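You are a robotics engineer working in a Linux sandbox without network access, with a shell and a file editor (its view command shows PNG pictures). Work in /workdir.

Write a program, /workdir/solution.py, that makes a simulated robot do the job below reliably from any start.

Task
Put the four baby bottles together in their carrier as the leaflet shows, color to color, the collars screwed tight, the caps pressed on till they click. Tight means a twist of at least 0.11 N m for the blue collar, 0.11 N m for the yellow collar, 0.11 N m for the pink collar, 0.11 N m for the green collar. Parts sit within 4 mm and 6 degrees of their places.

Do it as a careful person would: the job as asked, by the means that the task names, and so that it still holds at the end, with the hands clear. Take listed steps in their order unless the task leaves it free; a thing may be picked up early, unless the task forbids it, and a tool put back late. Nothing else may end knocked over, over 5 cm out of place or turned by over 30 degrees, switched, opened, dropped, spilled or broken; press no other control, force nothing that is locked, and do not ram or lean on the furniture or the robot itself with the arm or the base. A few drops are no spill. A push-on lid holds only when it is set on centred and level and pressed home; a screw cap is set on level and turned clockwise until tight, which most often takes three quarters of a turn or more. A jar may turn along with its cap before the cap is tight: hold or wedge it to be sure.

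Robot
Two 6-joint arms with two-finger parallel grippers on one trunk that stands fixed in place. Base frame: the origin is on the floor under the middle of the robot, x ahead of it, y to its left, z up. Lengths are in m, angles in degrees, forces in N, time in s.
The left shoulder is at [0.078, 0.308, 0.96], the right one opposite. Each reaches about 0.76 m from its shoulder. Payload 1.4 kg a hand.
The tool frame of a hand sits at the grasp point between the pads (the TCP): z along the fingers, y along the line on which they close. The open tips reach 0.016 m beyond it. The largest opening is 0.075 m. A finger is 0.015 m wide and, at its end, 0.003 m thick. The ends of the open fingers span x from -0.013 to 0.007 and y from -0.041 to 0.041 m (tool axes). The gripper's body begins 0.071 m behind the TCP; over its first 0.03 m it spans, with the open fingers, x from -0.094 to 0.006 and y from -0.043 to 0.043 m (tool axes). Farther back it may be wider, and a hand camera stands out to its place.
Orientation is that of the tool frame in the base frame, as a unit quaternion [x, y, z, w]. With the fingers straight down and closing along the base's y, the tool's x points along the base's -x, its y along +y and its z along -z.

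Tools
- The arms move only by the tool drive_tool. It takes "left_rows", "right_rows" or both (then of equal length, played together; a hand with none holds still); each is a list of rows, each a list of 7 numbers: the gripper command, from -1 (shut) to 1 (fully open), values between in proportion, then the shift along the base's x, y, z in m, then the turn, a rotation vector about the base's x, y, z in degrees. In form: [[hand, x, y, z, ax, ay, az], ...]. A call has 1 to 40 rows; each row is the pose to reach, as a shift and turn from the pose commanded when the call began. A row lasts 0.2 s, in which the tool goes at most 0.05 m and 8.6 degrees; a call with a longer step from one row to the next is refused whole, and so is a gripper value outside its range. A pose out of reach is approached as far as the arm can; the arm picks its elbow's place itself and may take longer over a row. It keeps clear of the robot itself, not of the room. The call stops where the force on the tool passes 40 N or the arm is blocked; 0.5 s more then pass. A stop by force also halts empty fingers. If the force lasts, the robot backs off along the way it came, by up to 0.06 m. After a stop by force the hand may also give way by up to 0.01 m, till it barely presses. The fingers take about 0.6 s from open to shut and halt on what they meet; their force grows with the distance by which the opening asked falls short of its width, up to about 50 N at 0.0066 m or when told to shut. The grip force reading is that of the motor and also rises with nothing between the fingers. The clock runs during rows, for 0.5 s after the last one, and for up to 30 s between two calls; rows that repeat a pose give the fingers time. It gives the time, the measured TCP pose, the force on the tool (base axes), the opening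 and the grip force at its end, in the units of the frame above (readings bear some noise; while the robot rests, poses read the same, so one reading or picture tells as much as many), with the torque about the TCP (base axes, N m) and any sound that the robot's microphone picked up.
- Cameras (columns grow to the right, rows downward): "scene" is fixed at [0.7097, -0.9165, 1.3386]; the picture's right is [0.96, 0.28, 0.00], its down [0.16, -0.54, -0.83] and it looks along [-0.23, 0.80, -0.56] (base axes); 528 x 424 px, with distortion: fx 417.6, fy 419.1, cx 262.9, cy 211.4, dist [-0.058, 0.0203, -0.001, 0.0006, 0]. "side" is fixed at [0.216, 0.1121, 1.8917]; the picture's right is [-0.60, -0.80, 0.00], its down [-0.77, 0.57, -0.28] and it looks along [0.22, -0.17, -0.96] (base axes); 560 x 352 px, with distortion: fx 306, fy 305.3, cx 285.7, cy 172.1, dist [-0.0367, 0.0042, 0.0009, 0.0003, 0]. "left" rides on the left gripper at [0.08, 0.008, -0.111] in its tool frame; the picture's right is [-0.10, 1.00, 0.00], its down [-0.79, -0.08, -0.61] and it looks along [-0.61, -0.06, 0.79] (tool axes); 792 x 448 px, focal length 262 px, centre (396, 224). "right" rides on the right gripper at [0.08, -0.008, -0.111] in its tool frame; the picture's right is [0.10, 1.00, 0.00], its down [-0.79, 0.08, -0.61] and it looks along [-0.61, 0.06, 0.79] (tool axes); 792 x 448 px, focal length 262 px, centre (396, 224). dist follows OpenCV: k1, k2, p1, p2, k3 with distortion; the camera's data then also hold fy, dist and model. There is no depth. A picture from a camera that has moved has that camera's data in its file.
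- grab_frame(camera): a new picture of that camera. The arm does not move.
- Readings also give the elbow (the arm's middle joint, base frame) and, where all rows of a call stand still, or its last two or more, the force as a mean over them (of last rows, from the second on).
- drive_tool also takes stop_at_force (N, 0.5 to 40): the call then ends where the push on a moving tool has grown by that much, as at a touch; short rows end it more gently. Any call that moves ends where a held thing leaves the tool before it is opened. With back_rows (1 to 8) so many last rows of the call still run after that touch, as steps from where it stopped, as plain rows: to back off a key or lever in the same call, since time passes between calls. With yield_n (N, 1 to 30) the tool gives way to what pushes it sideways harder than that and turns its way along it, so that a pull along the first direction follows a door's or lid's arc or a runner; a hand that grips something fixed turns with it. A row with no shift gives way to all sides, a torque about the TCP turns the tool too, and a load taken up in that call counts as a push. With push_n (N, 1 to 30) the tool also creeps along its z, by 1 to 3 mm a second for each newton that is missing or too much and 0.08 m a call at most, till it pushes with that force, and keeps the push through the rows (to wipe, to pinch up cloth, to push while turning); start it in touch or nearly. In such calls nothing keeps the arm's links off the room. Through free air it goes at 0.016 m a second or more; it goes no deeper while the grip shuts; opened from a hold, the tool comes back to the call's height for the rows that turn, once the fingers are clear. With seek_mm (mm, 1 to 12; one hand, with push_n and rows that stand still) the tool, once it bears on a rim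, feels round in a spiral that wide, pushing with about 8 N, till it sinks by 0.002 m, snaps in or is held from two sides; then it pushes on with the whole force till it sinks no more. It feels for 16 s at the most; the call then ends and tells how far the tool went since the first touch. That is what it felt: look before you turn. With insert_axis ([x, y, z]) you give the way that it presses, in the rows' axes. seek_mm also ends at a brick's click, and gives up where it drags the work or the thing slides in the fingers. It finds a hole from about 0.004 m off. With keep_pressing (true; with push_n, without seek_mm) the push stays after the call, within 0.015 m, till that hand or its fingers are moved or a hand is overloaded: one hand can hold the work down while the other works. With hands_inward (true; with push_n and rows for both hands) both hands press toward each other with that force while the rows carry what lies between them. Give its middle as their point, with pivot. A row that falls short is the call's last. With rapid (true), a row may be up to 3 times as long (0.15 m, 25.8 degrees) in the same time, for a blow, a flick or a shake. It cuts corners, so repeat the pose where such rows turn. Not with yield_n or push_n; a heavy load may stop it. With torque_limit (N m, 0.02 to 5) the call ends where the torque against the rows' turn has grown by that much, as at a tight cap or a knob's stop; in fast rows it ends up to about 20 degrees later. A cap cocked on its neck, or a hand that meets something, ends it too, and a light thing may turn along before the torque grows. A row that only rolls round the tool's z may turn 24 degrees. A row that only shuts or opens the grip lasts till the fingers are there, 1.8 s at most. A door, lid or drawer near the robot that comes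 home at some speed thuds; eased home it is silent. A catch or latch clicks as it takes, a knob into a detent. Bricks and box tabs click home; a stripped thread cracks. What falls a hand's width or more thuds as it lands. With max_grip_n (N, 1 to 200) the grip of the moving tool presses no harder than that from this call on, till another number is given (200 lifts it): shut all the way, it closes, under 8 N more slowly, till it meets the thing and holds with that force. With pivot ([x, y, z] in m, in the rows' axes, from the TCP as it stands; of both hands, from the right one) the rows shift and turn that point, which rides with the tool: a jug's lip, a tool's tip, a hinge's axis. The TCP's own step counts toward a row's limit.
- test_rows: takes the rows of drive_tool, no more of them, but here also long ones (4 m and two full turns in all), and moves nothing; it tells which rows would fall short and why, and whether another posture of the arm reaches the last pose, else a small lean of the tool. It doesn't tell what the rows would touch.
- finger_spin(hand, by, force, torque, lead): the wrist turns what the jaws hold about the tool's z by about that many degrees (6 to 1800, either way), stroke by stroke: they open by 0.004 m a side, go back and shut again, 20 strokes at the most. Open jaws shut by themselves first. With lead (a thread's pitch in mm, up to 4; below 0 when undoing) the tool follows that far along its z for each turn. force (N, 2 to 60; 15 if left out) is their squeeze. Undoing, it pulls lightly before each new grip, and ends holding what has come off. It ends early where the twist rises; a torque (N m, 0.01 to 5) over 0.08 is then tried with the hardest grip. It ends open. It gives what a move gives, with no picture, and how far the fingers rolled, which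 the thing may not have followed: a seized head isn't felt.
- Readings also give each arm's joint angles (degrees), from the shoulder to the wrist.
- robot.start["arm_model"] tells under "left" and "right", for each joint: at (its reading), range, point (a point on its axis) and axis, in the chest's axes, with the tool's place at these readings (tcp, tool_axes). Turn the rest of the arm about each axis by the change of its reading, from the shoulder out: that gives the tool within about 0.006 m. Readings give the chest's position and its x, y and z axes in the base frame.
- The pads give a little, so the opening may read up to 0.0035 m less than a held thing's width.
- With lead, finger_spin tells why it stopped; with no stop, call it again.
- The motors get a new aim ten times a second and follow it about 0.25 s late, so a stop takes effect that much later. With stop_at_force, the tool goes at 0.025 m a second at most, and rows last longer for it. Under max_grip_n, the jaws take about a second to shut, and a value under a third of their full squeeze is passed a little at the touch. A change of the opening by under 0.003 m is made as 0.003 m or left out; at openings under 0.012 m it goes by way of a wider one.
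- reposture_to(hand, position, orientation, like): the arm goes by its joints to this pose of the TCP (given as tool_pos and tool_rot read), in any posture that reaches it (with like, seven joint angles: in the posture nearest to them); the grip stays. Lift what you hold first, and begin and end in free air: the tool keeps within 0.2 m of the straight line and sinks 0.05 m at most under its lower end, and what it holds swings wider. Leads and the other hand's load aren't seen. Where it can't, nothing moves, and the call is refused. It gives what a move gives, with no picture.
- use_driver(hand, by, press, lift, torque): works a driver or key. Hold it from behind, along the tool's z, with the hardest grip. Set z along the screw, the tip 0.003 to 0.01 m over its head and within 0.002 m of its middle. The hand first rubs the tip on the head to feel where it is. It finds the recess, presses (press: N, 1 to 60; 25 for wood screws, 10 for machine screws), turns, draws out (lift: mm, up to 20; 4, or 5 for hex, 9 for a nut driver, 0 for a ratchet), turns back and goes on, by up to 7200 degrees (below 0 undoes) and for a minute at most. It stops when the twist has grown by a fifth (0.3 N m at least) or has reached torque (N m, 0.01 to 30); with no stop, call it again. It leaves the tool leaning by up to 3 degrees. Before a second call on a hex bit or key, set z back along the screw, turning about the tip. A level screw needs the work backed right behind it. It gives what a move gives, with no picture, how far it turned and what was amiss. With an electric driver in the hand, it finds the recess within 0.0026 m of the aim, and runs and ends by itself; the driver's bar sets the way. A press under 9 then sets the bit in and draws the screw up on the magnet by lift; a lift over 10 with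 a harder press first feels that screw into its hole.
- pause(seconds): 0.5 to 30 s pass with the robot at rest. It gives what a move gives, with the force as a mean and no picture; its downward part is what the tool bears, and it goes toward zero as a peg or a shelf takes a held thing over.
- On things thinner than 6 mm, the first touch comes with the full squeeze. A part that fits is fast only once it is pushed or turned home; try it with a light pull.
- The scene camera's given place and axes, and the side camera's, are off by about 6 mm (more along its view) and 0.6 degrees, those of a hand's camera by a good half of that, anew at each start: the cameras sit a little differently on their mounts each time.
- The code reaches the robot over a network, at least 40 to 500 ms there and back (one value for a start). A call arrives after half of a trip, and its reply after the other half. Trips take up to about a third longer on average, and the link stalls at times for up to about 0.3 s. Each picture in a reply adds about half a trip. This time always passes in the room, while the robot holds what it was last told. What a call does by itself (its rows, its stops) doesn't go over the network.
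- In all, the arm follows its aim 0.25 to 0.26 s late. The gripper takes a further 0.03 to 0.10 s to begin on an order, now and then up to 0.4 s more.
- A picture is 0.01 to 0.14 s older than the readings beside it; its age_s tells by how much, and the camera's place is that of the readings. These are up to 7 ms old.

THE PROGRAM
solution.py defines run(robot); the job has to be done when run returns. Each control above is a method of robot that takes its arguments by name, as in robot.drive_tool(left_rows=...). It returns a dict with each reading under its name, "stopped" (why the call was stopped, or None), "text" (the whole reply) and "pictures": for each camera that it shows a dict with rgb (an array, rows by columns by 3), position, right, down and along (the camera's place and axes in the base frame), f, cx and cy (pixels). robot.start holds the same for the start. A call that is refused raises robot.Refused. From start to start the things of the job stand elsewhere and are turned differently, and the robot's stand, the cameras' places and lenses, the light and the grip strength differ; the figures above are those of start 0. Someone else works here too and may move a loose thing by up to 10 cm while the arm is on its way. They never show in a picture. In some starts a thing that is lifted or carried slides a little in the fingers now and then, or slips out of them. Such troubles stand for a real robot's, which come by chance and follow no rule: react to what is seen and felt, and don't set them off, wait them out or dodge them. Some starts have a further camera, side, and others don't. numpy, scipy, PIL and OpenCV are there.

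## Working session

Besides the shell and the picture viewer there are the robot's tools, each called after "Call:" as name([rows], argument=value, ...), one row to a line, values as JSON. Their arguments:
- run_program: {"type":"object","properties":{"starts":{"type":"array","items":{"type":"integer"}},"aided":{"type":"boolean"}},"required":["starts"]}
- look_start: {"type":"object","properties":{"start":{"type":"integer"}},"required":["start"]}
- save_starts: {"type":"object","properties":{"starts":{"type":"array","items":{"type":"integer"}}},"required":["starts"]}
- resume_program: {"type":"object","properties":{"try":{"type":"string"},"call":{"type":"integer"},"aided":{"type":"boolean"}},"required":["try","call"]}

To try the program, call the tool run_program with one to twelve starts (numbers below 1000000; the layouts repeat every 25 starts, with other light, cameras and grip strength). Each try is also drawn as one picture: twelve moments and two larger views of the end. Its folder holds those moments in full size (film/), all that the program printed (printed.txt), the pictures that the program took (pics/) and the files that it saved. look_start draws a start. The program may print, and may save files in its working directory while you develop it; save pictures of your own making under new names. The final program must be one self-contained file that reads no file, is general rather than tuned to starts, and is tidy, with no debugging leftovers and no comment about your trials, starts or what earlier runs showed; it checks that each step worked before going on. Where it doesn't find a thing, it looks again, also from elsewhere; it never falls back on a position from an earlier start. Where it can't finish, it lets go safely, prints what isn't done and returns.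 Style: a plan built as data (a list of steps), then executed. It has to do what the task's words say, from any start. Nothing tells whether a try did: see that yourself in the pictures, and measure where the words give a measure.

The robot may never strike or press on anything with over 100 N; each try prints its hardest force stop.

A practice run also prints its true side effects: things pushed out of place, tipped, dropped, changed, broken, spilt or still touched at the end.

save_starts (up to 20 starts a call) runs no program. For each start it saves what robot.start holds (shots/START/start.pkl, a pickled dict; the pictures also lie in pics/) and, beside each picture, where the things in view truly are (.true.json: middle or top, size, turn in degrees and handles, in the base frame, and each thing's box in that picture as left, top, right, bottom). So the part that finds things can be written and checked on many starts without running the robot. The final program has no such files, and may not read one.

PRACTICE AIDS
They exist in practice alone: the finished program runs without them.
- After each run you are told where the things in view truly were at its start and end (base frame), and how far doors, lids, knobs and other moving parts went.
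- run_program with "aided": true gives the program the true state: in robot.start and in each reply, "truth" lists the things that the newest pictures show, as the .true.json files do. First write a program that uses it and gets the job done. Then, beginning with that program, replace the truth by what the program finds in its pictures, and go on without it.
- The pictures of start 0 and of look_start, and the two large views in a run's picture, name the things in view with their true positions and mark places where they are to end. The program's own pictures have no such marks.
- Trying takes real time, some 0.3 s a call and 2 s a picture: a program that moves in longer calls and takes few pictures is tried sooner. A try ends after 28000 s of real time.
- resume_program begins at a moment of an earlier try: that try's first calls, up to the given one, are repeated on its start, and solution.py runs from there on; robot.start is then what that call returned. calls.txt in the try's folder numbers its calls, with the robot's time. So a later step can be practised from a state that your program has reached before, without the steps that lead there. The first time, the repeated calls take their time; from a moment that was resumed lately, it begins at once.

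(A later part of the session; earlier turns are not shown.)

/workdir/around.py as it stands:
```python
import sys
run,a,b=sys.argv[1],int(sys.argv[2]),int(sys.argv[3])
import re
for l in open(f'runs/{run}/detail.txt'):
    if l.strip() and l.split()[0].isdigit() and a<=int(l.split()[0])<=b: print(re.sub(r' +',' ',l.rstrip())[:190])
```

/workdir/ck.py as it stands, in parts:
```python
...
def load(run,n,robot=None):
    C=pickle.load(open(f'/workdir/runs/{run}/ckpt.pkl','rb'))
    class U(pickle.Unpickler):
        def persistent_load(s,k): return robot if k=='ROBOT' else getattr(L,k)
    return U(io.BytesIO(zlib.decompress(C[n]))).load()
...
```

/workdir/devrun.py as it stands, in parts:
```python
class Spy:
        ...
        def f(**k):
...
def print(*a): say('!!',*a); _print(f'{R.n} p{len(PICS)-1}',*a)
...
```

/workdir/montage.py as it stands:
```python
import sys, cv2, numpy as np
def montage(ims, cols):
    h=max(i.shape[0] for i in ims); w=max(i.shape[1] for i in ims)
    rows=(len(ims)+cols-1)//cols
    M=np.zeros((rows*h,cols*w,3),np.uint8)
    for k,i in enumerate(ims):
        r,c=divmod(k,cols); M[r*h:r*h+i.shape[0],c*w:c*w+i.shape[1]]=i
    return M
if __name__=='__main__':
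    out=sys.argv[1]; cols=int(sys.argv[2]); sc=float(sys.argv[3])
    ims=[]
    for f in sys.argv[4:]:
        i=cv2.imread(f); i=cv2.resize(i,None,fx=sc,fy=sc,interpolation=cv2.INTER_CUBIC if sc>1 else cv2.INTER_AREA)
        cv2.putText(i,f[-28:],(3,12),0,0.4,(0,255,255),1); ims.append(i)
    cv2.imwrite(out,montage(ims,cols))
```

Call:
run_program(starts=[206,200,209,212,213,214,215,216,217,218,219,220], aided=true)

```text
start 206: the program ran to its end; ended at 1517 s after 726 calls; force stops 0; side effects: none; picture: runs/035_start206/film.png
truly, at the start (base frame, m): bottle carrier middle [0.508, -0.037, 0.758], turned -152.0 degrees; blue baby bottle middle [0.366, 0.464, 0.767], turned -1.0 degrees; vent tube middle [0.329, 0.236, 0.753], turned 99.0 degrees; bottle nipple middle [0.622, -0.503, 0.765], turned 165.0 degrees; yellow baby bottle middle [0.634, 0.23, 0.808], turned 97.0 degrees; vent tube middle [0.475, 0.141, 0.756], turned 142.0 degrees; bottle nipple middle [0.344, -0.25, 0.766], turned -167.0 degrees; pink baby bottle middle [0.487, 0.366, 0.808], turned 148.0 degrees; vent tube middle [0.553, 0.178, 0.759], turned 154.0 degrees; bottle nipple middle [0.539, -0.306, 0.77], turned 64.0 degrees; green baby bottle middle [0.505, 0.266, 0.808], turned 99.0 degrees; vent tube middle [0.449, 0.253, 0.761], turned -161.0 degrees; bottle nipple middle [0.68, -0.246, 0.766], turned 70.0 degrees; blue collar middle [0.555, -0.365, 0.758], turned 90.0 degrees; blue bottle cap middle [0.465, -0.481, 0.774], turned -5.0 degrees; yellow collar middle [0.37, -0.353, 0.758], turned -153.0 degrees
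truly, at the end (base frame, m): bottle carrier middle [0.386, -0.058, 0.758], turned -80.0 degrees; blue baby bottle middle [0.365, 0.064, 0.809], turned 138.0 degrees; vent tube middle [0.381, -0.018, 0.825], turned -100.0 degrees; bottle nipple middle [0.392, -0.097, 0.891], turned 108.0 degrees; yellow baby bottle middle [0.38, -0.018, 0.809], turned -112.0 degrees; vent tube middle [0.408, -0.178, 0.825], turned 139.0 degrees; bottle nipple middle [0.381, -0.018, 0.891], turned 106.0 degrees; pink baby bottle middle [0.393, -0.098, 0.809], turned -52.0 degrees; vent tube middle [0.392, -0.097, 0.825], turned -89.0 degrees; bottle nipple middle [0.364, 0.064, 0.891], turned 13.0 degrees; green baby bottle middle [0.407, -0.179, 0.809], turned -99.0 degrees; vent tube middle [0.365, 0.064, 0.825], turned -51.0 degrees; bottle nipple middle [0.408, -0.179, 0.891], turned -73.0 degrees; blue collar middle [0.365, 0.064, 0.867], turned 18.0 degrees; blue bottle cap middle [0.365, 0.064, 0.897], turned 72.0 degrees; yellow collar middle [0.38, -0.018, 0.867], turned 74.0 degrees
726 p174 All four bottles are put together.
calls 726 t1516 cpu 101

start 200: the program ran to its end; ended at 1654 s after 811 calls; force stops 0; side effects: none; picture: runs/035_start200/film.png
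truly, at the start (base frame, m): bottle carrier middle [0.528, 0.027, 0.758], turned 11.0 degrees; blue baby bottle middle [0.401, 0.335, 0.808], turned -90.0 degrees; vent tube middle [0.465, 0.266, 0.761], turned 4.0 degrees; bottle nipple middle [0.377, -0.288, 0.77], turned 158.0 degrees; yellow baby bottle middle [0.758, 0.158, 0.767], turned 90.0 degrees; vent tube middle [0.582, 0.162, 0.757], turned 162.0 degrees; bottle nipple middle [0.452, -0.312, 0.77], turned -179.0 degrees; pink baby bottle middle [0.52, 0.466, 0.767], turned 179.0 degrees; vent tube middle [0.424, 0.177, 0.759], turned -161.0 degrees; bottle nipple middle [0.53, -0.257, 0.77], turned 77.0 degrees; green baby bottle middle [0.537, 0.277, 0.808], turned -91.0 degrees; vent tube middle [0.357, 0.256, 0.756], turned -156.0 degrees; bottle nipple middle [0.644, -0.176, 0.761], turned 90.0 degrees; blue collar middle [0.557, -0.343, 0.758], turned -174.0 degrees; blue bottle cap middle [0.479, -0.451, 0.774], turned 92.0 degrees; yellow collar middle [0.396, -0.372, 0.758], turned 92.0 degrees
truly, at the end (base frame, m): bottle carrier middle [0.363, -0.059, 0.758], turned 88.0 degrees; blue baby bottle middle [0.358, -0.182, 0.809], turned 69.0 degrees; vent tube middle [0.366, 0.064, 0.825], turned -128.0 degrees; bottle nipple middle [0.359, -0.182, 0.891], turned 37.0 degrees; yellow baby bottle middle [0.36, -0.1, 0.809], turned 36.0 degrees; vent tube middle [0.365, -0.019, 0.825], turned -85.0 degrees; bottle nipple middle [0.361, -0.1, 0.891], turned 134.0 degrees; pink baby bottle middle [0.365, -0.018, 0.809], turned -131.0 degrees; vent tube middle [0.362, -0.1, 0.825], turned -76.0 degrees; bottle nipple middle [0.364, -0.019, 0.891], turned -34.0 degrees; green baby bottle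 middle [0.366, 0.065, 0.809], turned 33.0 degrees; vent tube middle [0.358, -0.181, 0.825], turned -102.0 degrees; bottle nipple middle [0.367, 0.064, 0.891], turned -27.0 degrees; blue collar middle [0.358, -0.182, 0.867], turned 69.0 degrees; blue bottle cap middle [0.358, -0.182, 0.895], turned 135.0 degrees; yellow collar middle [0.36, -0.1, 0.867], turned -12.0 degrees
746 p180 Could not inspect the bottles: the pink cap does not sit right.
811 p211 All four bottles are put together.
calls 811 t1654 cpu 164

start 209: the program ran to its end; ended at 1692 s after 731 calls; force stops 0; side effects: none; picture: runs/035_start209/film.png
truly, at the start (base frame, m): bottle carrier middle [0.413, 0.109, 0.758], turned -164.0 degrees; blue baby bottle middle [0.274, 0.479, 0.808], turned -158.0 degrees; vent tube middle [0.464, 0.391, 0.761], turned -88.0 degrees; bottle nipple middle [0.295, -0.133, 0.77], turned 90.0 degrees; yellow baby bottle middle [0.555, 0.41, 0.808], turned -25.0 degrees; vent tube middle [0.376, 0.347, 0.806], turned 90.0 degrees; bottle nipple middle [0.401, -0.143, 0.77], turned 154.0 degrees; pink baby bottle middle [0.423, 0.622, 0.766], turned 3.0 degrees; vent tube middle [0.294, 0.403, 0.759], turned -100.0 degrees; bottle nipple middle [0.455, -0.133, 0.77], turned 90.0 degrees; green baby bottle middle [0.397, 0.459, 0.808], turned 2.0 degrees; vent tube middle [0.603, 0.304, 0.752], turned -36.0 degrees; bottle nipple middle [0.551, -0.111, 0.77], turned 134.0 degrees; blue collar middle [0.27, -0.284, 0.758], turned 85.0 degrees; blue bottle cap middle [0.382, -0.356, 0.77], turned -8.0 degrees; yellow collar middle [0.295, -0.215, 0.758], turned 90.0 degrees
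truly, at the end (base frame, m): bottle carrier middle [0.338, 0.088, 0.758], turned -80.0 degrees; blue baby bottle middle [0.319, 0.21, 0.809], turned 7.0 degrees; vent tube middle [0.332, 0.13, 0.825], turned -29.0 degrees; bottle nipple middle [0.318, 0.21, 0.891], turned -3.0 degrees; yellow baby bottle middle [0.331, 0.129, 0.809], turned 152.0 degrees; vent tube middle [0.319, 0.21, 0.825], turned -71.0 degrees; bottle nipple middle [0.344, 0.049, 0.891], turned 59.0 degrees; pink baby bottle middle [0.344, 0.049, 0.809], turned 148.0 degrees; vent tube middle [0.343, 0.049, 0.825], turned -129.0 degrees; bottle nipple middle [0.357, -0.034, 0.891], turned -4.0 degrees; green baby bottle middle [0.357, -0.033, 0.809], turned 173.0 degrees; vent tube middle [0.357, -0.033, 0.825], turned 114.0 degrees; bottle nipple middle [0.332, 0.13, 0.891], turned 38.0 degrees; blue collar middle [0.319, 0.21, 0.867], turned 3.0 degrees; blue bottle cap middle [0.319, 0.21, 0.895], turned 133.0 degrees; yellow collar middle [0.331, 0.129, 0.867], turned -46.0 degrees
731 p176 All four bottles are put together.
calls 731 t1692 cpu 119

start 212: the program ran to its end; ended at 1712 s after 730 calls; force stops 0; side effects: none; picture: runs/035_start212/film.png
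truly, at the start (base frame, m): bottle carrier middle [0.44, 0.1, 0.758], turned -90.0 degrees; blue baby bottle middle [0.349, 0.506, 0.808], turned -141.0 degrees; vent tube middle [0.488, 0.312, 0.756], turned -36.0 degrees; bottle nipple middle [0.319, -0.116, 0.77], turned -55.0 degrees; yellow baby bottle middle [0.664, 0.428, 0.767], turned 89.0 degrees; vent tube middle [0.392, 0.299, 0.757], turned -123.0 degrees; bottle nipple middle [0.385, -0.142, 0.77], turned 93.0 degrees; pink baby bottle middle [0.46, 0.497, 0.808], turned -80.0 degrees; vent tube middle [0.444, 0.423, 0.761], turned 47.0 degrees; bottle nipple middle [0.465, -0.138, 0.77], turned 93.0 degrees; green baby bottle middle [0.375, 0.415, 0.808], turned -65.0 degrees; vent tube middle [0.281, 0.437, 0.761], turned -19.0 degrees; bottle nipple middle [0.531, 0.023, 0.761], turned 164.0 degrees; blue collar middle [0.469, -0.22, 0.758], turned 93.0 degrees; blue bottle cap middle [0.415, -0.294, 0.774], turned -81.0 degrees; yellow collar middle [0.309, -0.227, 0.758], turned 93.0 degrees
truly, at the end (base frame, m): bottle carrier middle [0.348, 0.077, 0.758], turned -73.0 degrees; blue baby bottle middle [0.312, 0.194, 0.809], turned 15.0 degrees; vent tube middle [0.36, 0.039, 0.825], turned -11.0 degrees; bottle nipple middle [0.313, 0.195, 0.891], turned -153.0 degrees; yellow baby bottle middle [0.336, 0.116, 0.809], turned 165.0 degrees; vent tube middle [0.384, -0.04, 0.825], turned 177.0 degrees; bottle nipple middle [0.36, 0.039, 0.891], turned -21.0 degrees; pink baby bottle middle [0.36, 0.039, 0.809], turned 69.0 degrees; vent tube middle [0.313, 0.195, 0.825], turned -100.0 degrees; bottle nipple middle [0.336, 0.116, 0.891], turned -14.0 degrees; green baby bottle middle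 [0.384, -0.039, 0.809], turned 81.0 degrees; vent tube middle [0.337, 0.116, 0.825], turned 1.0 degrees; bottle nipple middle [0.384, -0.04, 0.891], turned 3.0 degrees; blue collar middle [0.312, 0.194, 0.867], turned 48.0 degrees; blue bottle cap middle [0.312, 0.194, 0.895], turned -15.0 degrees; yellow collar middle [0.336, 0.116, 0.867], turned -34.0 degrees
730 p172 All four bottles are put together.
calls 730 t1712 cpu 123

start 213: the program ran to its end; ended at 1680 s after 819 calls; force stops 0; side effects: none; picture: runs/035_start213/film.png
truly, at the start (base frame, m): bottle carrier middle [0.489, 0.05, 0.758], turned 89.0 degrees; blue baby bottle middle [0.273, 0.472, 0.808], turned 113.0 degrees; vent tube middle [0.565, 0.259, 0.755], turned 160.0 degrees; bottle nipple middle [0.252, -0.413, 0.761], turned -83.0 degrees; yellow baby bottle middle [0.566, 0.36, 0.808], turned 43.0 degrees; vent tube middle [0.365, 0.301, 0.761], turned 118.0 degrees; bottle nipple middle [0.395, -0.182, 0.77], turned 55.0 degrees; pink baby bottle middle [0.386, 0.386, 0.808], turned 42.0 degrees; vent tube middle [0.244, 0.368, 0.757], turned 124.0 degrees; bottle nipple middle [0.31, -0.163, 0.77], turned 95.0 degrees; green baby bottle middle [0.316, 0.575, 0.767], turned -177.0 degrees; vent tube middle [0.473, 0.298, 0.76], turned 179.0 degrees; bottle nipple middle [0.513, -0.155, 0.77], turned 45.0 degrees; blue collar middle [0.458, -0.41, 0.749], turned 89.0 degrees; blue bottle cap middle [0.352, -0.408, 0.77], turned -5.0 degrees; yellow collar middle [0.303, -0.243, 0.758], turned 152.0 degrees
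truly, at the end (base frame, m): bottle carrier middle [0.355, 0.052, 0.758], turned 107.0 degrees; blue baby bottle middle [0.389, -0.066, 0.809], turned -93.0 degrees; vent tube middle [0.319, 0.171, 0.825], turned -117.0 degrees; bottle nipple middle [0.388, -0.065, 0.891], turned -100.0 degrees; yellow baby bottle middle [0.366, 0.014, 0.809], turned -121.0 degrees; vent tube middle [0.344, 0.092, 0.825], turned -30.0 degrees; bottle nipple middle [0.344, 0.092, 0.891], turned -26.0 degrees; pink baby bottle middle [0.343, 0.092, 0.809], turned -173.0 degrees; vent tube middle [0.389, -0.065, 0.825], turned -92.0 degrees; bottle nipple middle [0.319, 0.172, 0.891], turned 4.0 degrees; green baby bottle middle [0.319, 0.171, 0.809], turned -22.0 degrees; vent tube middle [0.366, 0.013, 0.825], turned -81.0 degrees; bottle nipple middle [0.366, 0.013, 0.891], turned -50.0 degrees; blue collar middle [0.389, -0.066, 0.867], turned 82.0 degrees; blue bottle cap middle [0.389, -0.066, 0.895], turned 108.0 degrees; yellow collar middle [0.366, 0.014, 0.867], turned 45.0 degrees
60 p27 Could not fetch the carrier: the carrier cannot be brought within reach.
60 p27 Could not fetch the carrier: the carrier cannot be brought within reach.
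60 p27 Could not fetch the carrier: the carrier cannot be brought within reach.
215 p75 Could not put the pink tube: the teal tube is not where it was.
819 p216 All four bottles are put together.
calls 819 t1680 cpu 242

start 214: the program ran to its end; ended at 1491 s after 777 calls; force stops 0; side effects: none; picture: runs/035_start214/film.png
truly, at the start (base frame, m): bottle carrier middle [0.363, -0.094, 0.758], turned 3.0 degrees; blue baby bottle middle [0.22, 0.317, 0.808], turned 58.0 degrees; vent tube middle [0.303, 0.113, 0.756], turned -27.0 degrees; bottle nipple middle [0.245, -0.333, 0.77], turned 90.0 degrees; yellow baby bottle middle [0.431, 0.207, 0.808], turned -131.0 degrees; vent tube middle [0.354, 0.114, 0.756], turned 6.0 degrees; bottle nipple middle [0.31, -0.345, 0.77], turned -123.0 degrees; pink baby bottle middle [0.381, 0.317, 0.808], turned -12.0 degrees; vent tube middle [0.215, 0.24, 0.756], turned -85.0 degrees; bottle nipple middle [0.379, -0.32, 0.77], turned -61.0 degrees; green baby bottle middle [0.298, 0.238, 0.808], turned -102.0 degrees; vent tube middle [0.488, 0.136, 0.806], turned 89.0 degrees; bottle nipple middle [0.46, -0.279, 0.766], turned 75.0 degrees; blue collar middle [0.405, -0.415, 0.758], turned 90.0 degrees; blue bottle cap middle [0.325, -0.497, 0.774], turned 90.0 degrees; yellow collar middle [0.2, -0.416, 0.757], turned -45.0 degrees
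truly, at the end (base frame, m): bottle carrier middle [0.365, -0.099, 0.758], turned -39.0 degrees; blue baby bottle middle [0.27, -0.022, 0.809], turned -104.0 degrees; vent tube middle [0.397, -0.126, 0.825], turned 24.0 degrees; bottle nipple middle [0.397, -0.126, 0.891], turned 49.0 degrees; yellow baby bottle middle [0.332, -0.074, 0.809], turned 53.0 degrees; vent tube middle [0.332, -0.074, 0.825], turned -167.0 degrees; bottle nipple middle [0.27, -0.022, 0.891], turned 166.0 degrees; pink baby bottle middle [0.397, -0.126, 0.809], turned 151.0 degrees; vent tube middle [0.459, -0.177, 0.825], turned 50.0 degrees; bottle nipple middle [0.332, -0.073, 0.891], turned -156.0 degrees; green baby bottle middle [0.46, -0.177, 0.809], turned 109.0 degrees; vent tube middle [0.27, -0.022, 0.825], turned -82.0 degrees; bottle nipple middle [0.459, -0.177, 0.891], turned 2.0 degrees; blue collar middle [0.27, -0.022, 0.867], turned 15.0 degrees; blue bottle cap middle [0.27, -0.022, 0.895], turned 172.0 degrees; yellow collar middle [0.332, -0.074, 0.867], turned 91.0 degrees
534 p131 Could not put the green collar: the green collar is not where it was.
777 p203 All four bottles are put together.
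calls 777 t1491 cpu 136

start 215: the program ran to its end; ended at 1602 s after 829 calls; force stops 0; side effects: none; picture: runs/035_start215/film.png
truly, at the start (base frame, m): bottle carrier middle [0.401, 0.007, 0.758], turned -18.0 degrees; blue baby bottle middle [0.279, 0.411, 0.808], turned 25.0 degrees; vent tube middle [0.26, 0.294, 0.757], turned 114.0 degrees; bottle nipple middle [0.242, -0.179, 0.767], turned -153.0 degrees; yellow baby bottle middle [0.519, 0.335, 0.808], turned -93.0 degrees; vent tube middle [0.255, 0.155, 0.752], turned 45.0 degrees; bottle nipple middle [0.382, -0.156, 0.77], turned -22.0 degrees; pink baby bottle middle [0.433, 0.423, 0.808], turned 31.0 degrees; vent tube middle [0.45, 0.328, 0.761], turned -176.0 degrees; bottle nipple middle [0.539, -0.417, 0.761], turned 31.0 degrees; green baby bottle middle [0.359, 0.312, 0.808], turned -172.0 degrees; vent tube middle [0.37, 0.382, 0.761], turned -100.0 degrees; bottle nipple middle [0.583, -0.179, 0.767], turned 34.0 degrees; blue collar middle [0.45, -0.259, 0.758], turned 88.0 degrees; blue bottle cap middle [0.368, -0.339, 0.774], turned 88.0 degrees; yellow collar middle [0.29, -0.255, 0.758], turned 88.0 degrees
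truly, at the end (base frame, m): bottle carrier middle [0.355, 0.038, 0.758], turned 53.0 degrees; blue baby bottle middle [0.281, -0.059, 0.809], turned 173.0 degrees; vent tube middle [0.281, -0.059, 0.825], turned -72.0 degrees; bottle nipple middle [0.426, 0.137, 0.891], turned -153.0 degrees; yellow baby bottle middle [0.331, 0.006, 0.809], turned 120.0 degrees; vent tube middle [0.426, 0.137, 0.825], turned 77.0 degrees; bottle nipple middle [0.281, -0.059, 0.891], turned -97.0 degrees; pink baby bottle middle [0.379, 0.07, 0.809], turned -126.0 degrees; vent tube middle [0.332, 0.006, 0.825], turned -85.0 degrees; bottle nipple middle [0.332, 0.006, 0.891], turned -44.0 degrees; green baby bottle middle [0.427, 0.137, 0.809], turned 33.0 degrees; vent tube middle [0.379, 0.071, 0.825], turned -50.0 degrees; bottle nipple middle [0.379, 0.071, 0.891], turned -75.0 degrees; blue collar middle [0.281, -0.059, 0.867], turned 44.0 degrees; blue bottle cap middle [0.282, -0.059, 0.897], turned 139.0 degrees; yellow collar middle [0.331, 0.006, 0.867], turned -68.0 degrees
335 p106 Could not put the green nipple: the beige nipple does not show in the fingers as it should.
829 p211 All four bottles are put together.
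calls 829 t1602 cpu 121

start 216: the program ran to its end; ended at 1544 s after 817 calls; force stops 0; side effects: none; picture: runs/035_start216/film.png
truly, at the start (base frame, m): bottle carrier middle [0.401, 0.071, 0.758], turned 2.0 degrees; blue baby bottle middle [0.302, 0.534, 0.766], turned 178.0 degrees; vent tube middle [0.258, 0.302, 0.756], turned 30.0 degrees; bottle nipple middle [0.331, -0.251, 0.77], turned 81.0 degrees; yellow baby bottle middle [0.52, 0.315, 0.808], turned -95.0 degrees; vent tube middle [0.377, 0.24, 0.806], turned 90.0 degrees; bottle nipple middle [0.254, -0.234, 0.766], turned 93.0 degrees; pink baby bottle middle [0.46, 0.397, 0.808], turned -80.0 degrees; vent tube middle [0.435, 0.216, 0.756], turned -5.0 degrees; bottle nipple middle [0.466, -0.23, 0.77], turned 91.0 degrees; green baby bottle middle [0.402, 0.308, 0.808], turned -141.0 degrees; vent tube middle [0.514, 0.213, 0.761], turned 75.0 degrees; bottle nipple middle [0.564, -0.098, 0.761], turned 125.0 degrees; blue collar middle [0.474, -0.326, 0.758], turned 3.0 degrees; blue bottle cap middle [0.407, -0.391, 0.774], turned 104.0 degrees; yellow collar middle [0.26, -0.334, 0.756], turned 145.0 degrees
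truly, at the end (base frame, m): bottle carrier middle [0.333, 0.014, 0.758], turned -69.0 degrees; blue baby bottle middle [0.29, 0.13, 0.809], turned -169.0 degrees; vent tube middle [0.349, -0.024, 0.825], turned 83.0 degrees; bottle nipple middle [0.32, 0.054, 0.891], turned -35.0 degrees; yellow baby bottle middle [0.319, 0.054, 0.809], turned 65.0 degrees; vent tube middle [0.29, 0.131, 0.825], turned -75.0 degrees; bottle nipple middle [0.375, -0.102, 0.891], turned -107.0 degrees; pink baby bottle middle [0.348, -0.025, 0.809], turned 82.0 degrees; vent tube middle [0.319, 0.055, 0.825], turned -105.0 degrees; bottle nipple middle [0.291, 0.131, 0.891], turned -2.0 degrees; green baby bottle middle [0.375, -0.101, 0.809], turned 3.0 degrees; vent tube middle [0.376, -0.101, 0.825], turned -64.0 degrees; bottle nipple middle [0.349, -0.024, 0.891], turned 16.0 degrees; blue collar middle [0.29, 0.13, 0.867], turned -73.0 degrees; blue bottle cap middle [0.29, 0.13, 0.895], turned -145.0 degrees; yellow collar middle [0.319, 0.054, 0.867], turned 121.0 degrees
688 p163 Could not put the pink cap: the pink cap does not sit right.
817 p213 All four bottles are put together.
calls 817 t1544 cpu 115

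start 217: the program ran to its end; ended at 2035 s after 1175 calls; force stops 0; side effects: none; picture: runs/035_start217/film.png
truly, at the start (base frame, m): bottle carrier middle [0.334, 0.089, 0.758], turned -155.0 degrees; blue baby bottle middle [0.244, 0.378, 0.808], turned 85.0 degrees; vent tube middle [0.411, 0.409, 0.761], turned -3.0 degrees; bottle nipple middle [0.31, -0.152, 0.77], turned -5.0 degrees; yellow baby bottle middle [0.477, 0.366, 0.808], turned -97.0 degrees; vent tube middle [0.375, 0.245, 0.756], turned -157.0 degrees; bottle nipple middle [0.324, -0.208, 0.77], turned 101.0 degrees; pink baby bottle middle [0.35, 0.463, 0.808], turned -87.0 degrees; vent tube middle [0.207, 0.302, 0.757], turned 122.0 degrees; bottle nipple middle [0.405, -0.183, 0.77], turned 90.0 degrees; green baby bottle middle [0.237, 0.457, 0.808], turned -9.0 degrees; vent tube middle [0.516, 0.271, 0.756], turned 115.0 degrees; bottle nipple middle [0.486, -0.074, 0.761], turned -91.0 degrees; blue collar middle [0.422, -0.296, 0.758], turned 50.0 degrees; blue bottle cap middle [0.325, -0.347, 0.774], turned 90.0 degrees; yellow collar middle [0.2, -0.249, 0.757], turned -1.0 degrees
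truly, at the end (base frame, m): bottle carrier middle [0.342, 0.049, 0.758], turned -71.0 degrees; blue baby bottle middle [0.302, 0.166, 0.809], turned -66.0 degrees; vent tube middle [0.356, 0.01, 0.825], turned -2.0 degrees; bottle nipple middle [0.302, 0.167, 0.891], turned -114.0 degrees; yellow baby bottle middle [0.329, 0.088, 0.809], turned 80.0 degrees; vent tube middle [0.302, 0.166, 0.825], turned -8.0 degrees; bottle nipple middle [0.382, -0.068, 0.891], turned -49.0 degrees; pink baby bottle middle [0.356, 0.01, 0.809], turned 63.0 degrees; vent tube middle [0.33, 0.088, 0.825], turned -106.0 degrees; bottle nipple middle [0.357, 0.01, 0.891], turned -19.0 degrees; green baby bottle middle [0.382, -0.067, 0.809], turned 119.0 degrees; vent tube middle [0.382, -0.067, 0.825], turned -49.0 degrees; bottle nipple middle [0.33, 0.088, 0.891], turned 162.0 degrees; blue collar middle [0.302, 0.166, 0.867], turned -19.0 degrees; blue bottle cap middle [0.302, 0.166, 0.895], turned -172.0 degrees; yellow collar middle [0.329, 0.088, 0.867], turned 20.0 degrees
178 p62 Could not put the yellow tube: stopped in row 5 (left hand): the held thing left the tool; the commanded pose is now the measured one.
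711 p179 Could not put the yellow cap: the yellow cap does not sit right.
771 p208 Could not put the pink cap: the pink cap is not where it was.
857 p244 Could not put the yellow cap: the cap or the carrier is not to be seen.
943 p280 Could not put the yellow cap: the cap or the carrier is not to be seen.
1001 p308 Could not put the yellow cap: the cap or the carrier is not to be seen.
1059 p336 Could not put the yellow cap: the cap or the carrier is not to be seen.
1117 p364 Could not put the yellow cap: the cap or the carrier is not to be seen.
1175 p392 Could not put the yellow cap: the cap or the carrier is not to be seen.
calls 1175 t2035 cpu 228

start 218: the program ran to its end; ended at 1460 s after 788 calls; force stops 0; side effects: none; picture: runs/035_start218/film.png
truly, at the start (base frame, m): bottle carrier middle [0.422, 0.0, 0.758], turned -168.0 degrees; blue baby bottle middle [0.279, 0.584, 0.766], turned 0.0 degrees; vent tube middle [0.473, 0.257, 0.756], turned -170.0 degrees; bottle nipple middle [0.327, -0.158, 0.77], turned -2.0 degrees; yellow baby bottle middle [0.52, 0.365, 0.808], turned -95.0 degrees; vent tube middle [0.308, 0.258, 0.756], turned -19.0 degrees; bottle nipple middle [0.427, -0.193, 0.77], turned 68.0 degrees; pink baby bottle middle [0.449, 0.435, 0.808], turned 5.0 degrees; vent tube middle [0.407, 0.23, 0.756], turned -140.0 degrees; bottle nipple middle [0.472, -0.412, 0.761], turned -179.0 degrees; green baby bottle middle [0.267, 0.359, 0.808], turned 29.0 degrees; vent tube middle [0.379, 0.369, 0.761], turned -101.0 degrees; bottle nipple middle [0.719, -0.232, 0.761], turned -44.0 degrees; blue collar middle [0.455, -0.265, 0.758], turned 90.0 degrees; blue bottle cap middle [0.336, -0.375, 0.774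], turned -100.0 degrees; yellow collar middle [0.247, -0.276, 0.756], turned 134.0 degrees
truly, at the end (base frame, m): bottle carrier middle [0.339, 0.03, 0.758], turned 120.0 degrees; blue baby bottle middle [0.399, -0.077, 0.809], turned 180.0 degrees; vent tube middle [0.4, -0.076, 0.825], turned 89.0 degrees; yellow baby bottle middle [0.358, -0.005, 0.809], turned 58.0 degrees; vent tube middle [0.278, 0.138, 0.825], turned 166.0 degrees; pink baby bottle middle [0.319, 0.066, 0.809], turned 152.0 degrees; vent tube middle [0.359, -0.005, 0.825], turned 49.0 degrees; bottle nipple middle [0.319, 0.067, 0.891], turned 85.0 degrees; green baby bottle middle [0.278, 0.138, 0.809], turned 177.0 degrees; vent tube middle [0.319, 0.067, 0.825], turned -131.0 degrees; bottle nipple middle [0.278, 0.138, 0.891], turned -143.0 degrees; blue collar middle [0.399, -0.077, 0.867], turned -10.0 degrees; blue bottle cap middle [0.399, -0.077, 0.895], turned -57.0 degrees; yellow collar middle [0.358, -0.005, 0.867], turned -149.0 degrees; yellow bottle cap middle [0.358, -0.005, 0.895], turned 122.0 degrees; pink collar middle [0.319, 0.066, 0.867], turned 1.0 degrees
292 p97 Could not put the green nipple: stopped in row 1 (right hand): the held thing left the tool; the commanded pose is now the measured one.
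788 p206 All four bottles are put together.
calls 788 t1460 cpu 109

start 219: the program ran to its end; ended at 1893 s after 961 calls; force stops 0; side effects: none; picture: runs/035_start219/film.png
truly, at the start (base frame, m): bottle carrier middle [0.517, -0.098, 0.758], turned -95.0 degrees; blue baby bottle middle [0.381, 0.217, 0.808], turned -46.0 degrees; vent tube middle [0.383, 0.336, 0.756], turned -168.0 degrees; bottle nipple middle [0.352, -0.355, 0.77], turned 19.0 degrees; yellow baby bottle middle [0.642, 0.211, 0.808], turned 125.0 degrees; vent tube middle [0.476, 0.121, 0.761], turned -106.0 degrees; bottle nipple middle [0.421, -0.319, 0.77], turned 95.0 degrees; pink baby bottle middle [0.56, 0.297, 0.808], turned -80.0 degrees; vent tube middle [0.342, 0.09, 0.757], turned 158.0 degrees; bottle nipple middle [0.539, -0.329, 0.77], turned 91.0 degrees; green baby bottle middle [0.47, 0.424, 0.767], turned -179.0 degrees; vent tube middle [0.712, 0.093, 0.752], turned 25.0 degrees; bottle nipple middle [0.702, -0.352, 0.761], turned 89.0 degrees; blue collar middle [0.541, -0.411, 0.758], turned 91.0 degrees; blue bottle cap middle [0.463, -0.495, 0.774], turned 91.0 degrees; yellow collar middle [0.371, -0.43, 0.758], turned -17.0 degrees
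truly, at the end (base frame, m): bottle carrier middle [0.388, -0.092, 0.758], turned -101.0 degrees; blue baby bottle middle [0.411, 0.028, 0.809], turned 124.0 degrees; vent tube middle [0.411, 0.028, 0.825], turned -90.0 degrees; bottle nipple middle [0.397, -0.052, 0.891], turned -81.0 degrees; yellow baby bottle middle [0.396, -0.053, 0.809], turned -83.0 degrees; vent tube middle [0.381, -0.133, 0.825], turned 19.0 degrees; bottle nipple middle [0.411, 0.028, 0.891], turned -4.0 degrees; pink baby bottle middle [0.38, -0.132, 0.809], turned 98.0 degrees; vent tube middle [0.397, -0.052, 0.825], turned -104.0 degrees; bottle nipple middle [0.381, -0.133, 0.891], turned 4.0 degrees; green baby bottle middle [0.365, -0.213, 0.809], turned -36.0 degrees; vent tube middle [0.366, -0.212, 0.825], turned 55.0 degrees; bottle nipple middle [0.366, -0.212, 0.891], turned -53.0 degrees; blue collar middle [0.411, 0.028, 0.867], turned 7.0 degrees; blue bottle cap middle [0.411, 0.028, 0.895], turned 152.0 degrees; yellow collar middle [0.396, -0.053, 0.867], turned -19.0 degrees
212 p72 Could not put the green tube: no grasp brings the tube to its seat.
212 p72 Could not put the green tube: no grasp brings the tube to its seat.
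215 p73 Could not put the green tube: a straight move leaves the arm's reach.
231 p77 Could not put the green tube: the teal tube is not where it was.
297 p109 Could not put the green tube: the teal tube lies a little differently.
311 p113 Could not put the green tube: the teal tube is not where it was.
369 p141 Could not put the green tube: no grasp brings the tube to its seat.
384 p145 Could not put the green tube: the teal tube is not where it was.
961 p281 All four bottles are put together.
calls 961 t1893 cpu 174

start 220: the program ran to its end; ended at 1690 s after 876 calls; force stops 0; side effects: none; picture: runs/035_start220/film.png
truly, at the start (base frame, m): bottle carrier middle [0.351, 0.001, 0.758], turned -168.0 degrees; blue baby bottle middle [0.238, 0.349, 0.808], turned 35.0 degrees; vent tube middle [0.22, 0.233, 0.756], turned -104.0 degrees; bottle nipple middle [0.262, -0.185, 0.77], turned -93.0 degrees; yellow baby bottle middle [0.608, 0.334, 0.767], turned -85.0 degrees; vent tube middle [0.33, 0.26, 0.806], turned 93.0 degrees; bottle nipple middle [0.345, -0.155, 0.77], turned 115.0 degrees; pink baby bottle middle [0.405, 0.421, 0.808], turned -77.0 degrees; vent tube middle [0.322, 0.432, 0.758], turned -19.0 degrees; bottle nipple middle [0.384, -0.26, 0.77], turned -173.0 degrees; green baby bottle middle [0.416, 0.307, 0.808], turned 44.0 degrees; vent tube middle [0.212, 0.466, 0.757], turned 57.0 degrees; bottle nipple middle [0.452, -0.205, 0.77], turned -175.0 degrees; blue collar middle [0.452, -0.269, 0.758], turned -6.0 degrees; blue bottle cap middle [0.295, -0.405, 0.77], turned -33.0 degrees; yellow collar middle [0.245, -0.265, 0.758], turned 90.0 degrees
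truly, at the end (base frame, m): bottle carrier middle [0.357, 0.021, 0.758], turned -132.0 degrees; blue baby bottle middle [0.439, 0.114, 0.809], turned -129.0 degrees; vent tube middle [0.273, -0.071, 0.825], turned -163.0 degrees; bottle nipple middle [0.385, 0.053, 0.891], turned 105.0 degrees; yellow baby bottle middle [0.385, 0.053, 0.809], turned 105.0 degrees; vent tube middle [0.439, 0.113, 0.825], turned -68.0 degrees; bottle nipple middle [0.439, 0.113, 0.891], turned 54.0 degrees; pink baby bottle middle [0.33, -0.008, 0.809], turned 52.0 degrees; vent tube middle [0.33, -0.009, 0.825], turned -122.0 degrees; bottle nipple middle [0.329, -0.009, 0.891], turned 86.0 degrees; green baby bottle middle [0.274, -0.071, 0.809], turned -154.0 degrees; vent tube middle [0.385, 0.053, 0.825], turned -103.0 degrees; bottle nipple middle [0.273, -0.07, 0.891], turned 86.0 degrees; blue collar middle [0.439, 0.114, 0.867], turned -103.0 degrees; blue bottle cap middle [0.439, 0.114, 0.895], turned 90.0 degrees; yellow collar middle [0.385, 0.053, 0.867], turned 96.0 degrees
226 p76 Could not put the green tube: no grasp brings the tube to its seat.
731 p174 Could not put the pink cap: the pink cap does not go onto its seat.
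876 p226 All four bottles are put together.
calls 876 t1690 cpu 146
```

```bash
cd /workdir; python around.py 035_start217 688 860 | grep -v "sight . *bottle.*T\[" | cut -c1-170 | head -90
```

```text
688 t1265 p171 sight yellow cap s0.69 n100 p1.01 d[-0.8 1. -0.6] a0.7
690 t1268 p171 slid miss[-1.9 -3.6 -1.5] F[0. 0.3 1.1]
692 t1272 p171 shut 45.1 f7.1 z775.6
694 t1274 p172 hold yellow cap s0.75 n73 p0.93 d[-1.4 0.5 1.2] a3.4
694 t1274 p172 lay yellow cap at[328.8 88. 874.1]
696 t1280 p173 hold yellow cap s0.77 n73 p0.92 d[-0.7 0.1 1.1] a0.2
696 t1280 p173 sight yellow bottle s0.65 n254 p0.96 d[-1.1 0. -0.1] a0.6 T[-1.8 -0.4 1.8] tilt 1/0
698 t1282 p174 hold yellow cap s0.73 n78 p0.94 d[ 0. -0.2 0.1] a0.6
698 t1282 p174 sight yellow bottle s0.71 n160 p0.98 d[ 2.1 -1.4 0.4] a0.3 T[ 0.3 -1.8 2.2] tilt 0/0
701 t1286 p174 slid miss[-1.7 0.9 5.5] F[2.7 2.7 1.9]
702 t1286 p175 hold yellow cap s0.67 n77 p0.94 d[0. 0.1 0.1] a0.7
702 t1286 p175 sight yellow bottle s0.75 n128 p0.98 d[-2.9 2.9 1.3] a0.5 T[-2.6 -0.9 2.5] tilt 0/1
702 t1286 p175 inserted cap True rise0.5 aside2.7 tilt1.4
705 t1290 p176 sight yellow bottle s0.61 n139 p0.96 d[ 0.5 -2. -0.5] a0.3 T[-2. -0.9 3. ] tilt 0/0
705 t1290 p176 sits yellow cap False s0.16 n101 miss[-0.2 0.4 -1.1] a0.7
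707 t1293 p177 sight yellow bottle s0.55 n253 p0.94 d[ 1.5 1.7 -3.1] a0.4 T[-0.5 0.8 -0.1] tilt 0/0
707 t1293 p177 sits yellow cap False s0.20 n200 miss[-0.1 -0.7 0.4] a1.0
709 t1296 p178 sight yellow bottle s0.61 n377 p0.97 d[ 0. 0.1 -0.7] a0.3 T[-0.5 0.9 -0.8] tilt 0/0
709 t1296 p178 sits yellow cap False s0.18 n299 miss[-0.3 -0.9 0.2] a1.2
711 t1299 p179 sight yellow bottle s0.62 n520 p0.97 d[ 0.1 -0. -0. ] a0.3 T[-0.4 0.9 -0.8] tilt 0/0
711 t1299 p179 sits yellow cap False s0.17 n399 miss[ 0.5 -0.5 -0.6] a3.0
711 t1299 p179 !! Could not put the yellow cap: the yellow cap does not sit right.
711 t1299 p179 CLEAR
711 t1299 p179 SURVEY
769 t1381 p207 sight blue bottle s0.50 n404 p0.98 d[-1.4 -3.9 -1.6] a0.5 T[-0.6 -0.3 0. ] tilt 0/0
769 t1381 p207 sits blue cap True s0.54 n440 miss[ 0.2 -0.6 -0.1] a1.0 T[-0.4 -0.4 0.1] tilt 1/0
769 t1381 p207 sight yellow bottle s0.68 n436 p0.94 d[-1.5 -5. 1.1] a0.6 T[-1.5 -0.2 0.4] tilt 1/0
769 t1381 p207 sits yellow collar True s0.59 n174 miss[ 0. 0. -0.] a1.1 T[-0.9 -0.3 -0.1] tilt 2/0
769 t1381 p207 sight pink bottle s0.59 n915 p0.94 d[ 0.3 -3.8 -2.3] a0.9 T[-1.8 -0.8 -0.1] tilt 1/0
769 t1381 p207 sits pink collar True s0.57 n562 miss[-0.1 -0.3 -0.1] a0.6
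769 t1381 p207 sight green bottle s0.58 n953 p0.91 d[ 2. -2.8 -1.8] a0.6 T[-1.2 0.1 -0. ] tilt 1/0
769 t1381 p207 sits green collar True s0.63 n572 miss[-0.2 0.1 -0.3] a0.6
769 t1381 p207 refit yellow cap False d[0. 0. 0.]
769 t1381 p207 located ['yellow cap NONE']
769 t1381 p207 CKPT put cap pink
769 t1381 p207 take pink cap right cost0.1 w46 lean7 at[ 255.9 -317.3 774. ] tilt0 lane[ 0. 0. 48.] open62
771 t1401 p208 sight pink cap s0.01 n106 p0.01 d[-0. 0.3 -0. ] a0.0
771 t1401 p208 !! Could not put the pink cap: the pink cap is not where it was.
771 t1401 p208 CLEAR
771 t1401 p208 SURVEY
829 t1479 p236 sight blue bottle s0.59 n653 p0.99 d[ 0.2 -0.6 0.8] a0.5 T[-0.6 -1.1 0.8] tilt 0/0
829 t1479 p236 sits blue cap True s0.56 n471 miss[ 0.5 -0.1 -0.9] a0.3 T[-0.3 -1. 0.1] tilt 1/0
829 t1479 p236 sight yellow bottle s0.37 n837 p0.96 d[0.6 0.2 0.5] a0.4 T[-1.1 -0.2 0.9] tilt 0/0 MULTI
829 t1479 p236 sits yellow collar True s0.32 n541 miss[-0.2 -0. -0.3] a1.9 T[-0.8 0.1 0.1] tilt 2/0
829 t1479 p236 sight pink bottle s0.63 n991 p0.90 d[0.5 0.2 0.1] a0.7 T[-1.4 -0.8 -0. ] tilt 1/0
829 t1479 p236 sits pink collar True s0.64 n541 miss[-0.3 -0.2 -0.1] a0.9
829 t1479 p236 sight green bottle s0.68 n966 p0.91 d[ 0.4 0.3 -0.1] a0.7 T[-0.9 0.2 -0.1] tilt 1/0
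829 t1479 p236 sits green collar True s0.65 n609 miss[-0.4 0. -0.2] a0.6
829 t1479 p236 refit pink cap False d[0. 0. 0.]
829 t1479 p236 located ['yellow cap NONE', 'pink cap [ 343. -343. 774.]']
829 t1479 p236 CKPT put cap green
829 t1479 p236 take green cap right cost0.0 w46 lean7 at[ 405.6 -375.4 774. ] tilt0 lane[ 0. 0. 48.] open62
831 t1497 p237 sight green cap s0.70 n107 p0.99 d[-1.2 0.6 0.1] a0.1
833 t1501 p237 slid miss[ 0.2 -0.2 1.2] F[ 0. -0.7 1.1]
834 t1503 p237 shut 44.2 f7.6 z781.8
836 t1505 p238 hold green cap s0.74 n72 p0.93 d[-1.6 -0.1 2.1] a0.2
836 t1505 p238 lay green cap at[380.6 -67.4 872.1]
838 t1509 p239 hold green cap s0.74 n72 p0.95 d[-0.7 0.1 1. ] a0.0
838 t1509 p239 sight green bottle s0.64 n199 p0.73 d[-0.4 0. 0.7] a0.4 T[-1.3 0.2 0.6] tilt 0/0
840 t1511 p240 hold green cap s0.70 n76 p0.97 d[ 0.5 -0.1 -0.4] a0.2
840 t1511 p240 sight green bottle s0.76 n123 p0.85 d[ 0.5 -0.6 0.7] a0.3 T[-0.8 -0.4 1.3] tilt 0/0
843 t1516 p240 slid miss[1.4 0.4 6.4] F[3.3 0.6 7.1]
846 t1525 p241 hold green cap s0.69 n76 p0.96 d[-0.1 0. -0.2] a2.8
846 t1525 p241 sight green bottle s0.72 n125 p0.83 d[-1. 1.7 0.7] a0.3 T[-1.8 0.3 2.1] tilt 0/1
846 t1525 p241 inserted cap True rise2.2 aside1.8 tilt2.2
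849 t1528 p242 sight green bottle s0.74 n119 p0.69 d[ 0.7 -1.3 0.4] a0.3 T[-2.2 -0.9 2.4] tilt 0/0
849 t1528 p242 sits green cap True s0.74 n106 miss[-0.2 -0.4 -2. ] a0.6
849 t1528 p242 CKPT press cap green
851 t1530 p243 sight green bottle s0.66 n232 p0.69 d[0. 0.4 0.3] a0.3 T[-2.1 -0.5 2.7] tilt 0/0
853 t1534 p243 slid miss[-0.3 1.2 3. ] F[1. 1.7 1.2]
854 t1536 p243 ## heard: snap
854 t1536 p243 bear [ -0. -0. -22.] F[ 1.6 0.6 21.4] Mz-0.01 d[-3.9 -0.4 -8.1]
855 t1537 p243 bear [-0. -0. -0.] F[3.4 1.7 0.6] Mz0.00 d[-2.6 -1.1 -4.9]
857 t1539 p244 sight green bottle s0.63 n237 p0.68 d[ 0.5 -0.9 -0.6] a0.3 T[-1.6 -0.4 2.1] tilt 0/0
857 t1539 p244 sits green cap True s0.72 n113 miss[ 0.9 -2. 1.5] a4.6
857 t1539 p244 CKPT put cap yellow
857 t1539 p244 !! Could not put the yellow cap: the cap or the carrier is not to be seen.
857 t1539 p244 CLEAR
857 t1539 p244 SURVEY
```

```bash
cd /workdir; cat pics.py; cat crop.py; sed -n 1,60p src/f_search.py
```

```text
"""pics.py RUN OUT half size idx... : zoomed overlay of logged shots around their things (half<=0 whole picture)"""
from dev import *
from build import MODS
from montage import montage
import cv2
L=lib(*MODS,'debug')
def load(run):
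    P,R=pickle.load(open(f'runs/{run}/log.pkl','rb')); F=sorted((f for f in glob.glob(f'runs/{run}/pics/*.png') if not f.split('/')[-1].startswith('000_')),key=lambda f:int(f.split('/')[-1].split('_')[0]))[-len(P):]
    for e,f in zip(P,F): e['file']=f
    return P,R
def view(e):
    a=L.Arm(FakeRobot(0),e['hand']); a.mount=e['mount']
    return L.View(a,cv2.imread(e['file'])[...,::-1].copy(),e['focal'],np.array([395.5,223.5]),e['angles'],e['opening'],e['pose'])
if __name__=='__main__':
  P,R=load(sys.argv[1]); half,size=float(sys.argv[3]),int(sys.argv[4]); idx=[]
  for x in sys.argv[5:]: idx+=list(range(int(x.split('-')[0]),int(x.split('-')[-1])+1))
  ims=[]
  for i in idx:
    e=P[i]; v=view(e); T=[L.Thing(*x) for x in e['things']]; c=T[0].middle if T else v.tool[:3,3]
    im=L.overlay(v,T,c,half,size) if half>0 else cv2.resize(v.rgb[...,::-1],(size,size*448//792)); cv2.putText(im,f"{i} {e['note']}",(3,14),0,.45,(0,255,255),1); ims.append(im)
  cv2.imwrite(sys.argv[2],montage(ims,max(1,1600//size)))
"""crop.py OUT run:idx ... : the part of hand pictures between the fingers"""
import pickle,glob,cv2,sys
from montage import montage
ims=[]
for a in sys.argv[2:]:
    run,I=a.split(':')
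    P,R=pickle.load(open(f'runs/{run}/log.pkl','rb')); F=sorted((f for f in glob.glob(f'runs/{run}/pics/*.png') if not f.split('/')[-1].startswith('000_')),key=lambda f:int(f.split('/')[-1].split('_')[0]))[-len(P):]
    for i in map(int,I.split(',')):
        im=cv2.imread(F[i]); c=cv2.resize(im[130:300,311:481],(400,400),interpolation=cv2.INTER_CUBIC); cv2.putText(c,f"{run[-3:]} {i} {P[i]['opening']*1e3:.1f} {P[i]['note']}",(3,14),0,.45,(0,255,255),1); ims.append(c)
cv2.imwrite(sys.argv[1],montage(ims,4))


# ---------------------------------------------------------------- colours

COLOURS = ("blue", "yellow", "pink", "green")
# From and to of log(red / green), log(blue / green) and log brightness, all against the table; scatter.
PALETTE = {
    "table": ((-0.01, -0.02, -0.9), (0.01, 0.02, 0.35), 0.03),
    "white": ((0.13, -0.02, -0.5), (0.07, 0.10, 0.8), 0.028),
    "wood": ((0.31, -0.25, -0.9), (0.38, -0.38, 0.35), 0.024),
    "beige": ((0.19, -0.15, -0.6), (0.28, -0.30, 0.5), 0.022),
    "teal": ((-0.2, 0.03, -0.9), (-0.6, 0.12, 0.4), 0.06),
    "blue": ((-0.1, 0.28, -1.1), (-0.55, 0.55, 0.3), 0.06),
    "yellow": ((0.29, -0.5, -1.2), (0.42, -1.8, 0.4), 0.05),
    "pink": ((0.42, 0.12, -0.9), (0.85, 0.26, 0.4), 0.06),
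    "green": ((-0.17, -0.28, -1.2), (-0.45, -0.75, 0.2), 0.07),
}
PAINTS = list(PALETTE)
TABLE, WHITE, WOOD, BEIGE = range(4)
OTHER, UNSEEN = len(PAINTS), len(PAINTS) + 1
LOG_LEVELS = np.log(np.arange(256, dtype=np.float32) + 4)


def colour_cells(rgb):
    """Index of each colour in a table over hue and brightness."""
    red, green, blue = np.moveaxis(LOG_LEVELS[rgb], -1, 0)
    return (np.clip((red - green + 1.2) * 40, 0, 99).astype(int),
            np.clip((blue - green + 2.4) * 40, 0, 139).astype(int),
            np.clip((np.maximum(np.maximum(red, green), blue) - 2.5) * 8, 0, 24).astype(int))


def learn_palette(views, table_height):
    """A camera's table from colour to paint, balanced on the colour in which it shows the tabletop."""
    grid = np.stack(np.meshgrid(np.arange(0.22, 0.7, 0.02), np.arange(-0.5, 0.8, 0.02), table_height), -1)
    grid, seen = grid.reshape(-1, 3), []
    for view in views:
        near = in_sight(view, grid) & (np.linalg.norm(grid - view.eye, axis=1) < 0.55)
        seen.append(LOG_LEVELS[sample(view.rgb, view.project(grid)[None])[0, near]])
    seen = np.concatenate(seen)
    hues, hue = seen[:, ::2] - seen[:, 1:2], np.array([-0.1, -0.12])
    for width in (0.2, 0.12, 0.08, 0.05, 0.05):
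        table = np.linalg.norm(hues - hue, axis=1) < width
        hue = np.median(hues[table], 0)
    random, likely = np.random.default_rng(0), []
    for low, high, scatter in PALETTE.values():
        share = random.random((60000, 2))[:, [0, 0, 1]]
        red, blue, bright = (low + share * np.subtract(high, low) + random.normal(
            0, [scatter, scatter, 0.15], share.shape)).T
        levels = np.c_[red, 0 * red, blue] + (bright - (red + blue) / 3)[:, None] + np.median(seen[table], 0)
        rgb = np.clip(np.exp(levels) - 4 + random.normal(0, 0.8, levels.shape), 0, 255).astype(np.uint8)
        counts = np.zeros((100, 140, 25), np.float32)
        np.add.at(counts, colour_cells(rgb), 1)
        likely.append(gaussian_filter(counts, (0.7, 0.7, 0.3)))
    return np.argmax(likely + [np.full_like(likely[0], 0.08)], 0).astype(np.uint8)


def paints_in(view):
    """The paint that each pixel shows."""
    if "paints" not in view.cache:
        paints = view.arm.palette[colour_cells(cv2.GaussianBlur(view.rgb, (0, 0), 0.7))]
```

```bash
cd /workdir; cat > raw.py <<'E'
"""raw.py RUN OUT cols scale idx.. : raw hand pictures by log index"""
import sys,glob,cv2
from montage import montage
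F=sorted((f for f in glob.glob(f'runs/{sys.argv[1]}/pics/*.png') if not f.split('/')[-1].startswith('000_')),key=lambda f:int(f.split('/')[-1].split('_')[0]))
ims=[]
for i in map(int,sys.argv[5:]):
    im=cv2.resize(cv2.imread(F[i]),None,fx=float(sys.argv[4]),fy=float(sys.argv[4]),interpolation=cv2.INTER_AREA); cv2.putText(im,str(i),(3,14),0,.5,(0,255,255),1); ims.append(im)
cv2.imwrite(sys.argv[2],montage(ims,int(sys.argv[3])))
E
python raw.py 035_start217 tmp/m.png 3 0.65 175 176 177 178 179 208 242 244 392; python - <<'E'
import pickle
P,R=pickle.load(open('/workdir/runs/035_start217/log.pkl','rb'))
for n,name,k,o in R:
    if 701<=n<=706: print(n,o['time_s'],o['right_gripper_width'],o['right_grasp_force'],o['right_ft_force'],o['right_tool_pos'],o.get('heard'),len(k['right_rows']),[round(r[0],2) for r in k['right_rows']][-3:])
E
```

```text
701 1286.5 0.0462 13.3 [2.7, 2.7, 1.9] [0.3218, 0.0916, 0.9121] None 5 [-1.0, -1.0, -1.0]
703 1288.0 0.0612 0.0 [1.3, 3.3, 1.6] [0.3238, 0.0902, 0.9122] None 3 [-1.0, -1.0, 0.64]
704 1289.8 0.0612 0.0 [-0.6, -1.4, -2.1] [0.3206, 0.0892, 0.9684] None 6 [0.64, 0.64, 0.64]
706 1292.6 0.075 0.0 [2.8, 3.1, 0.7] [0.3307, 0.0224, 1.0172] None 10 [1.0, 1.0, 1.0]
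```

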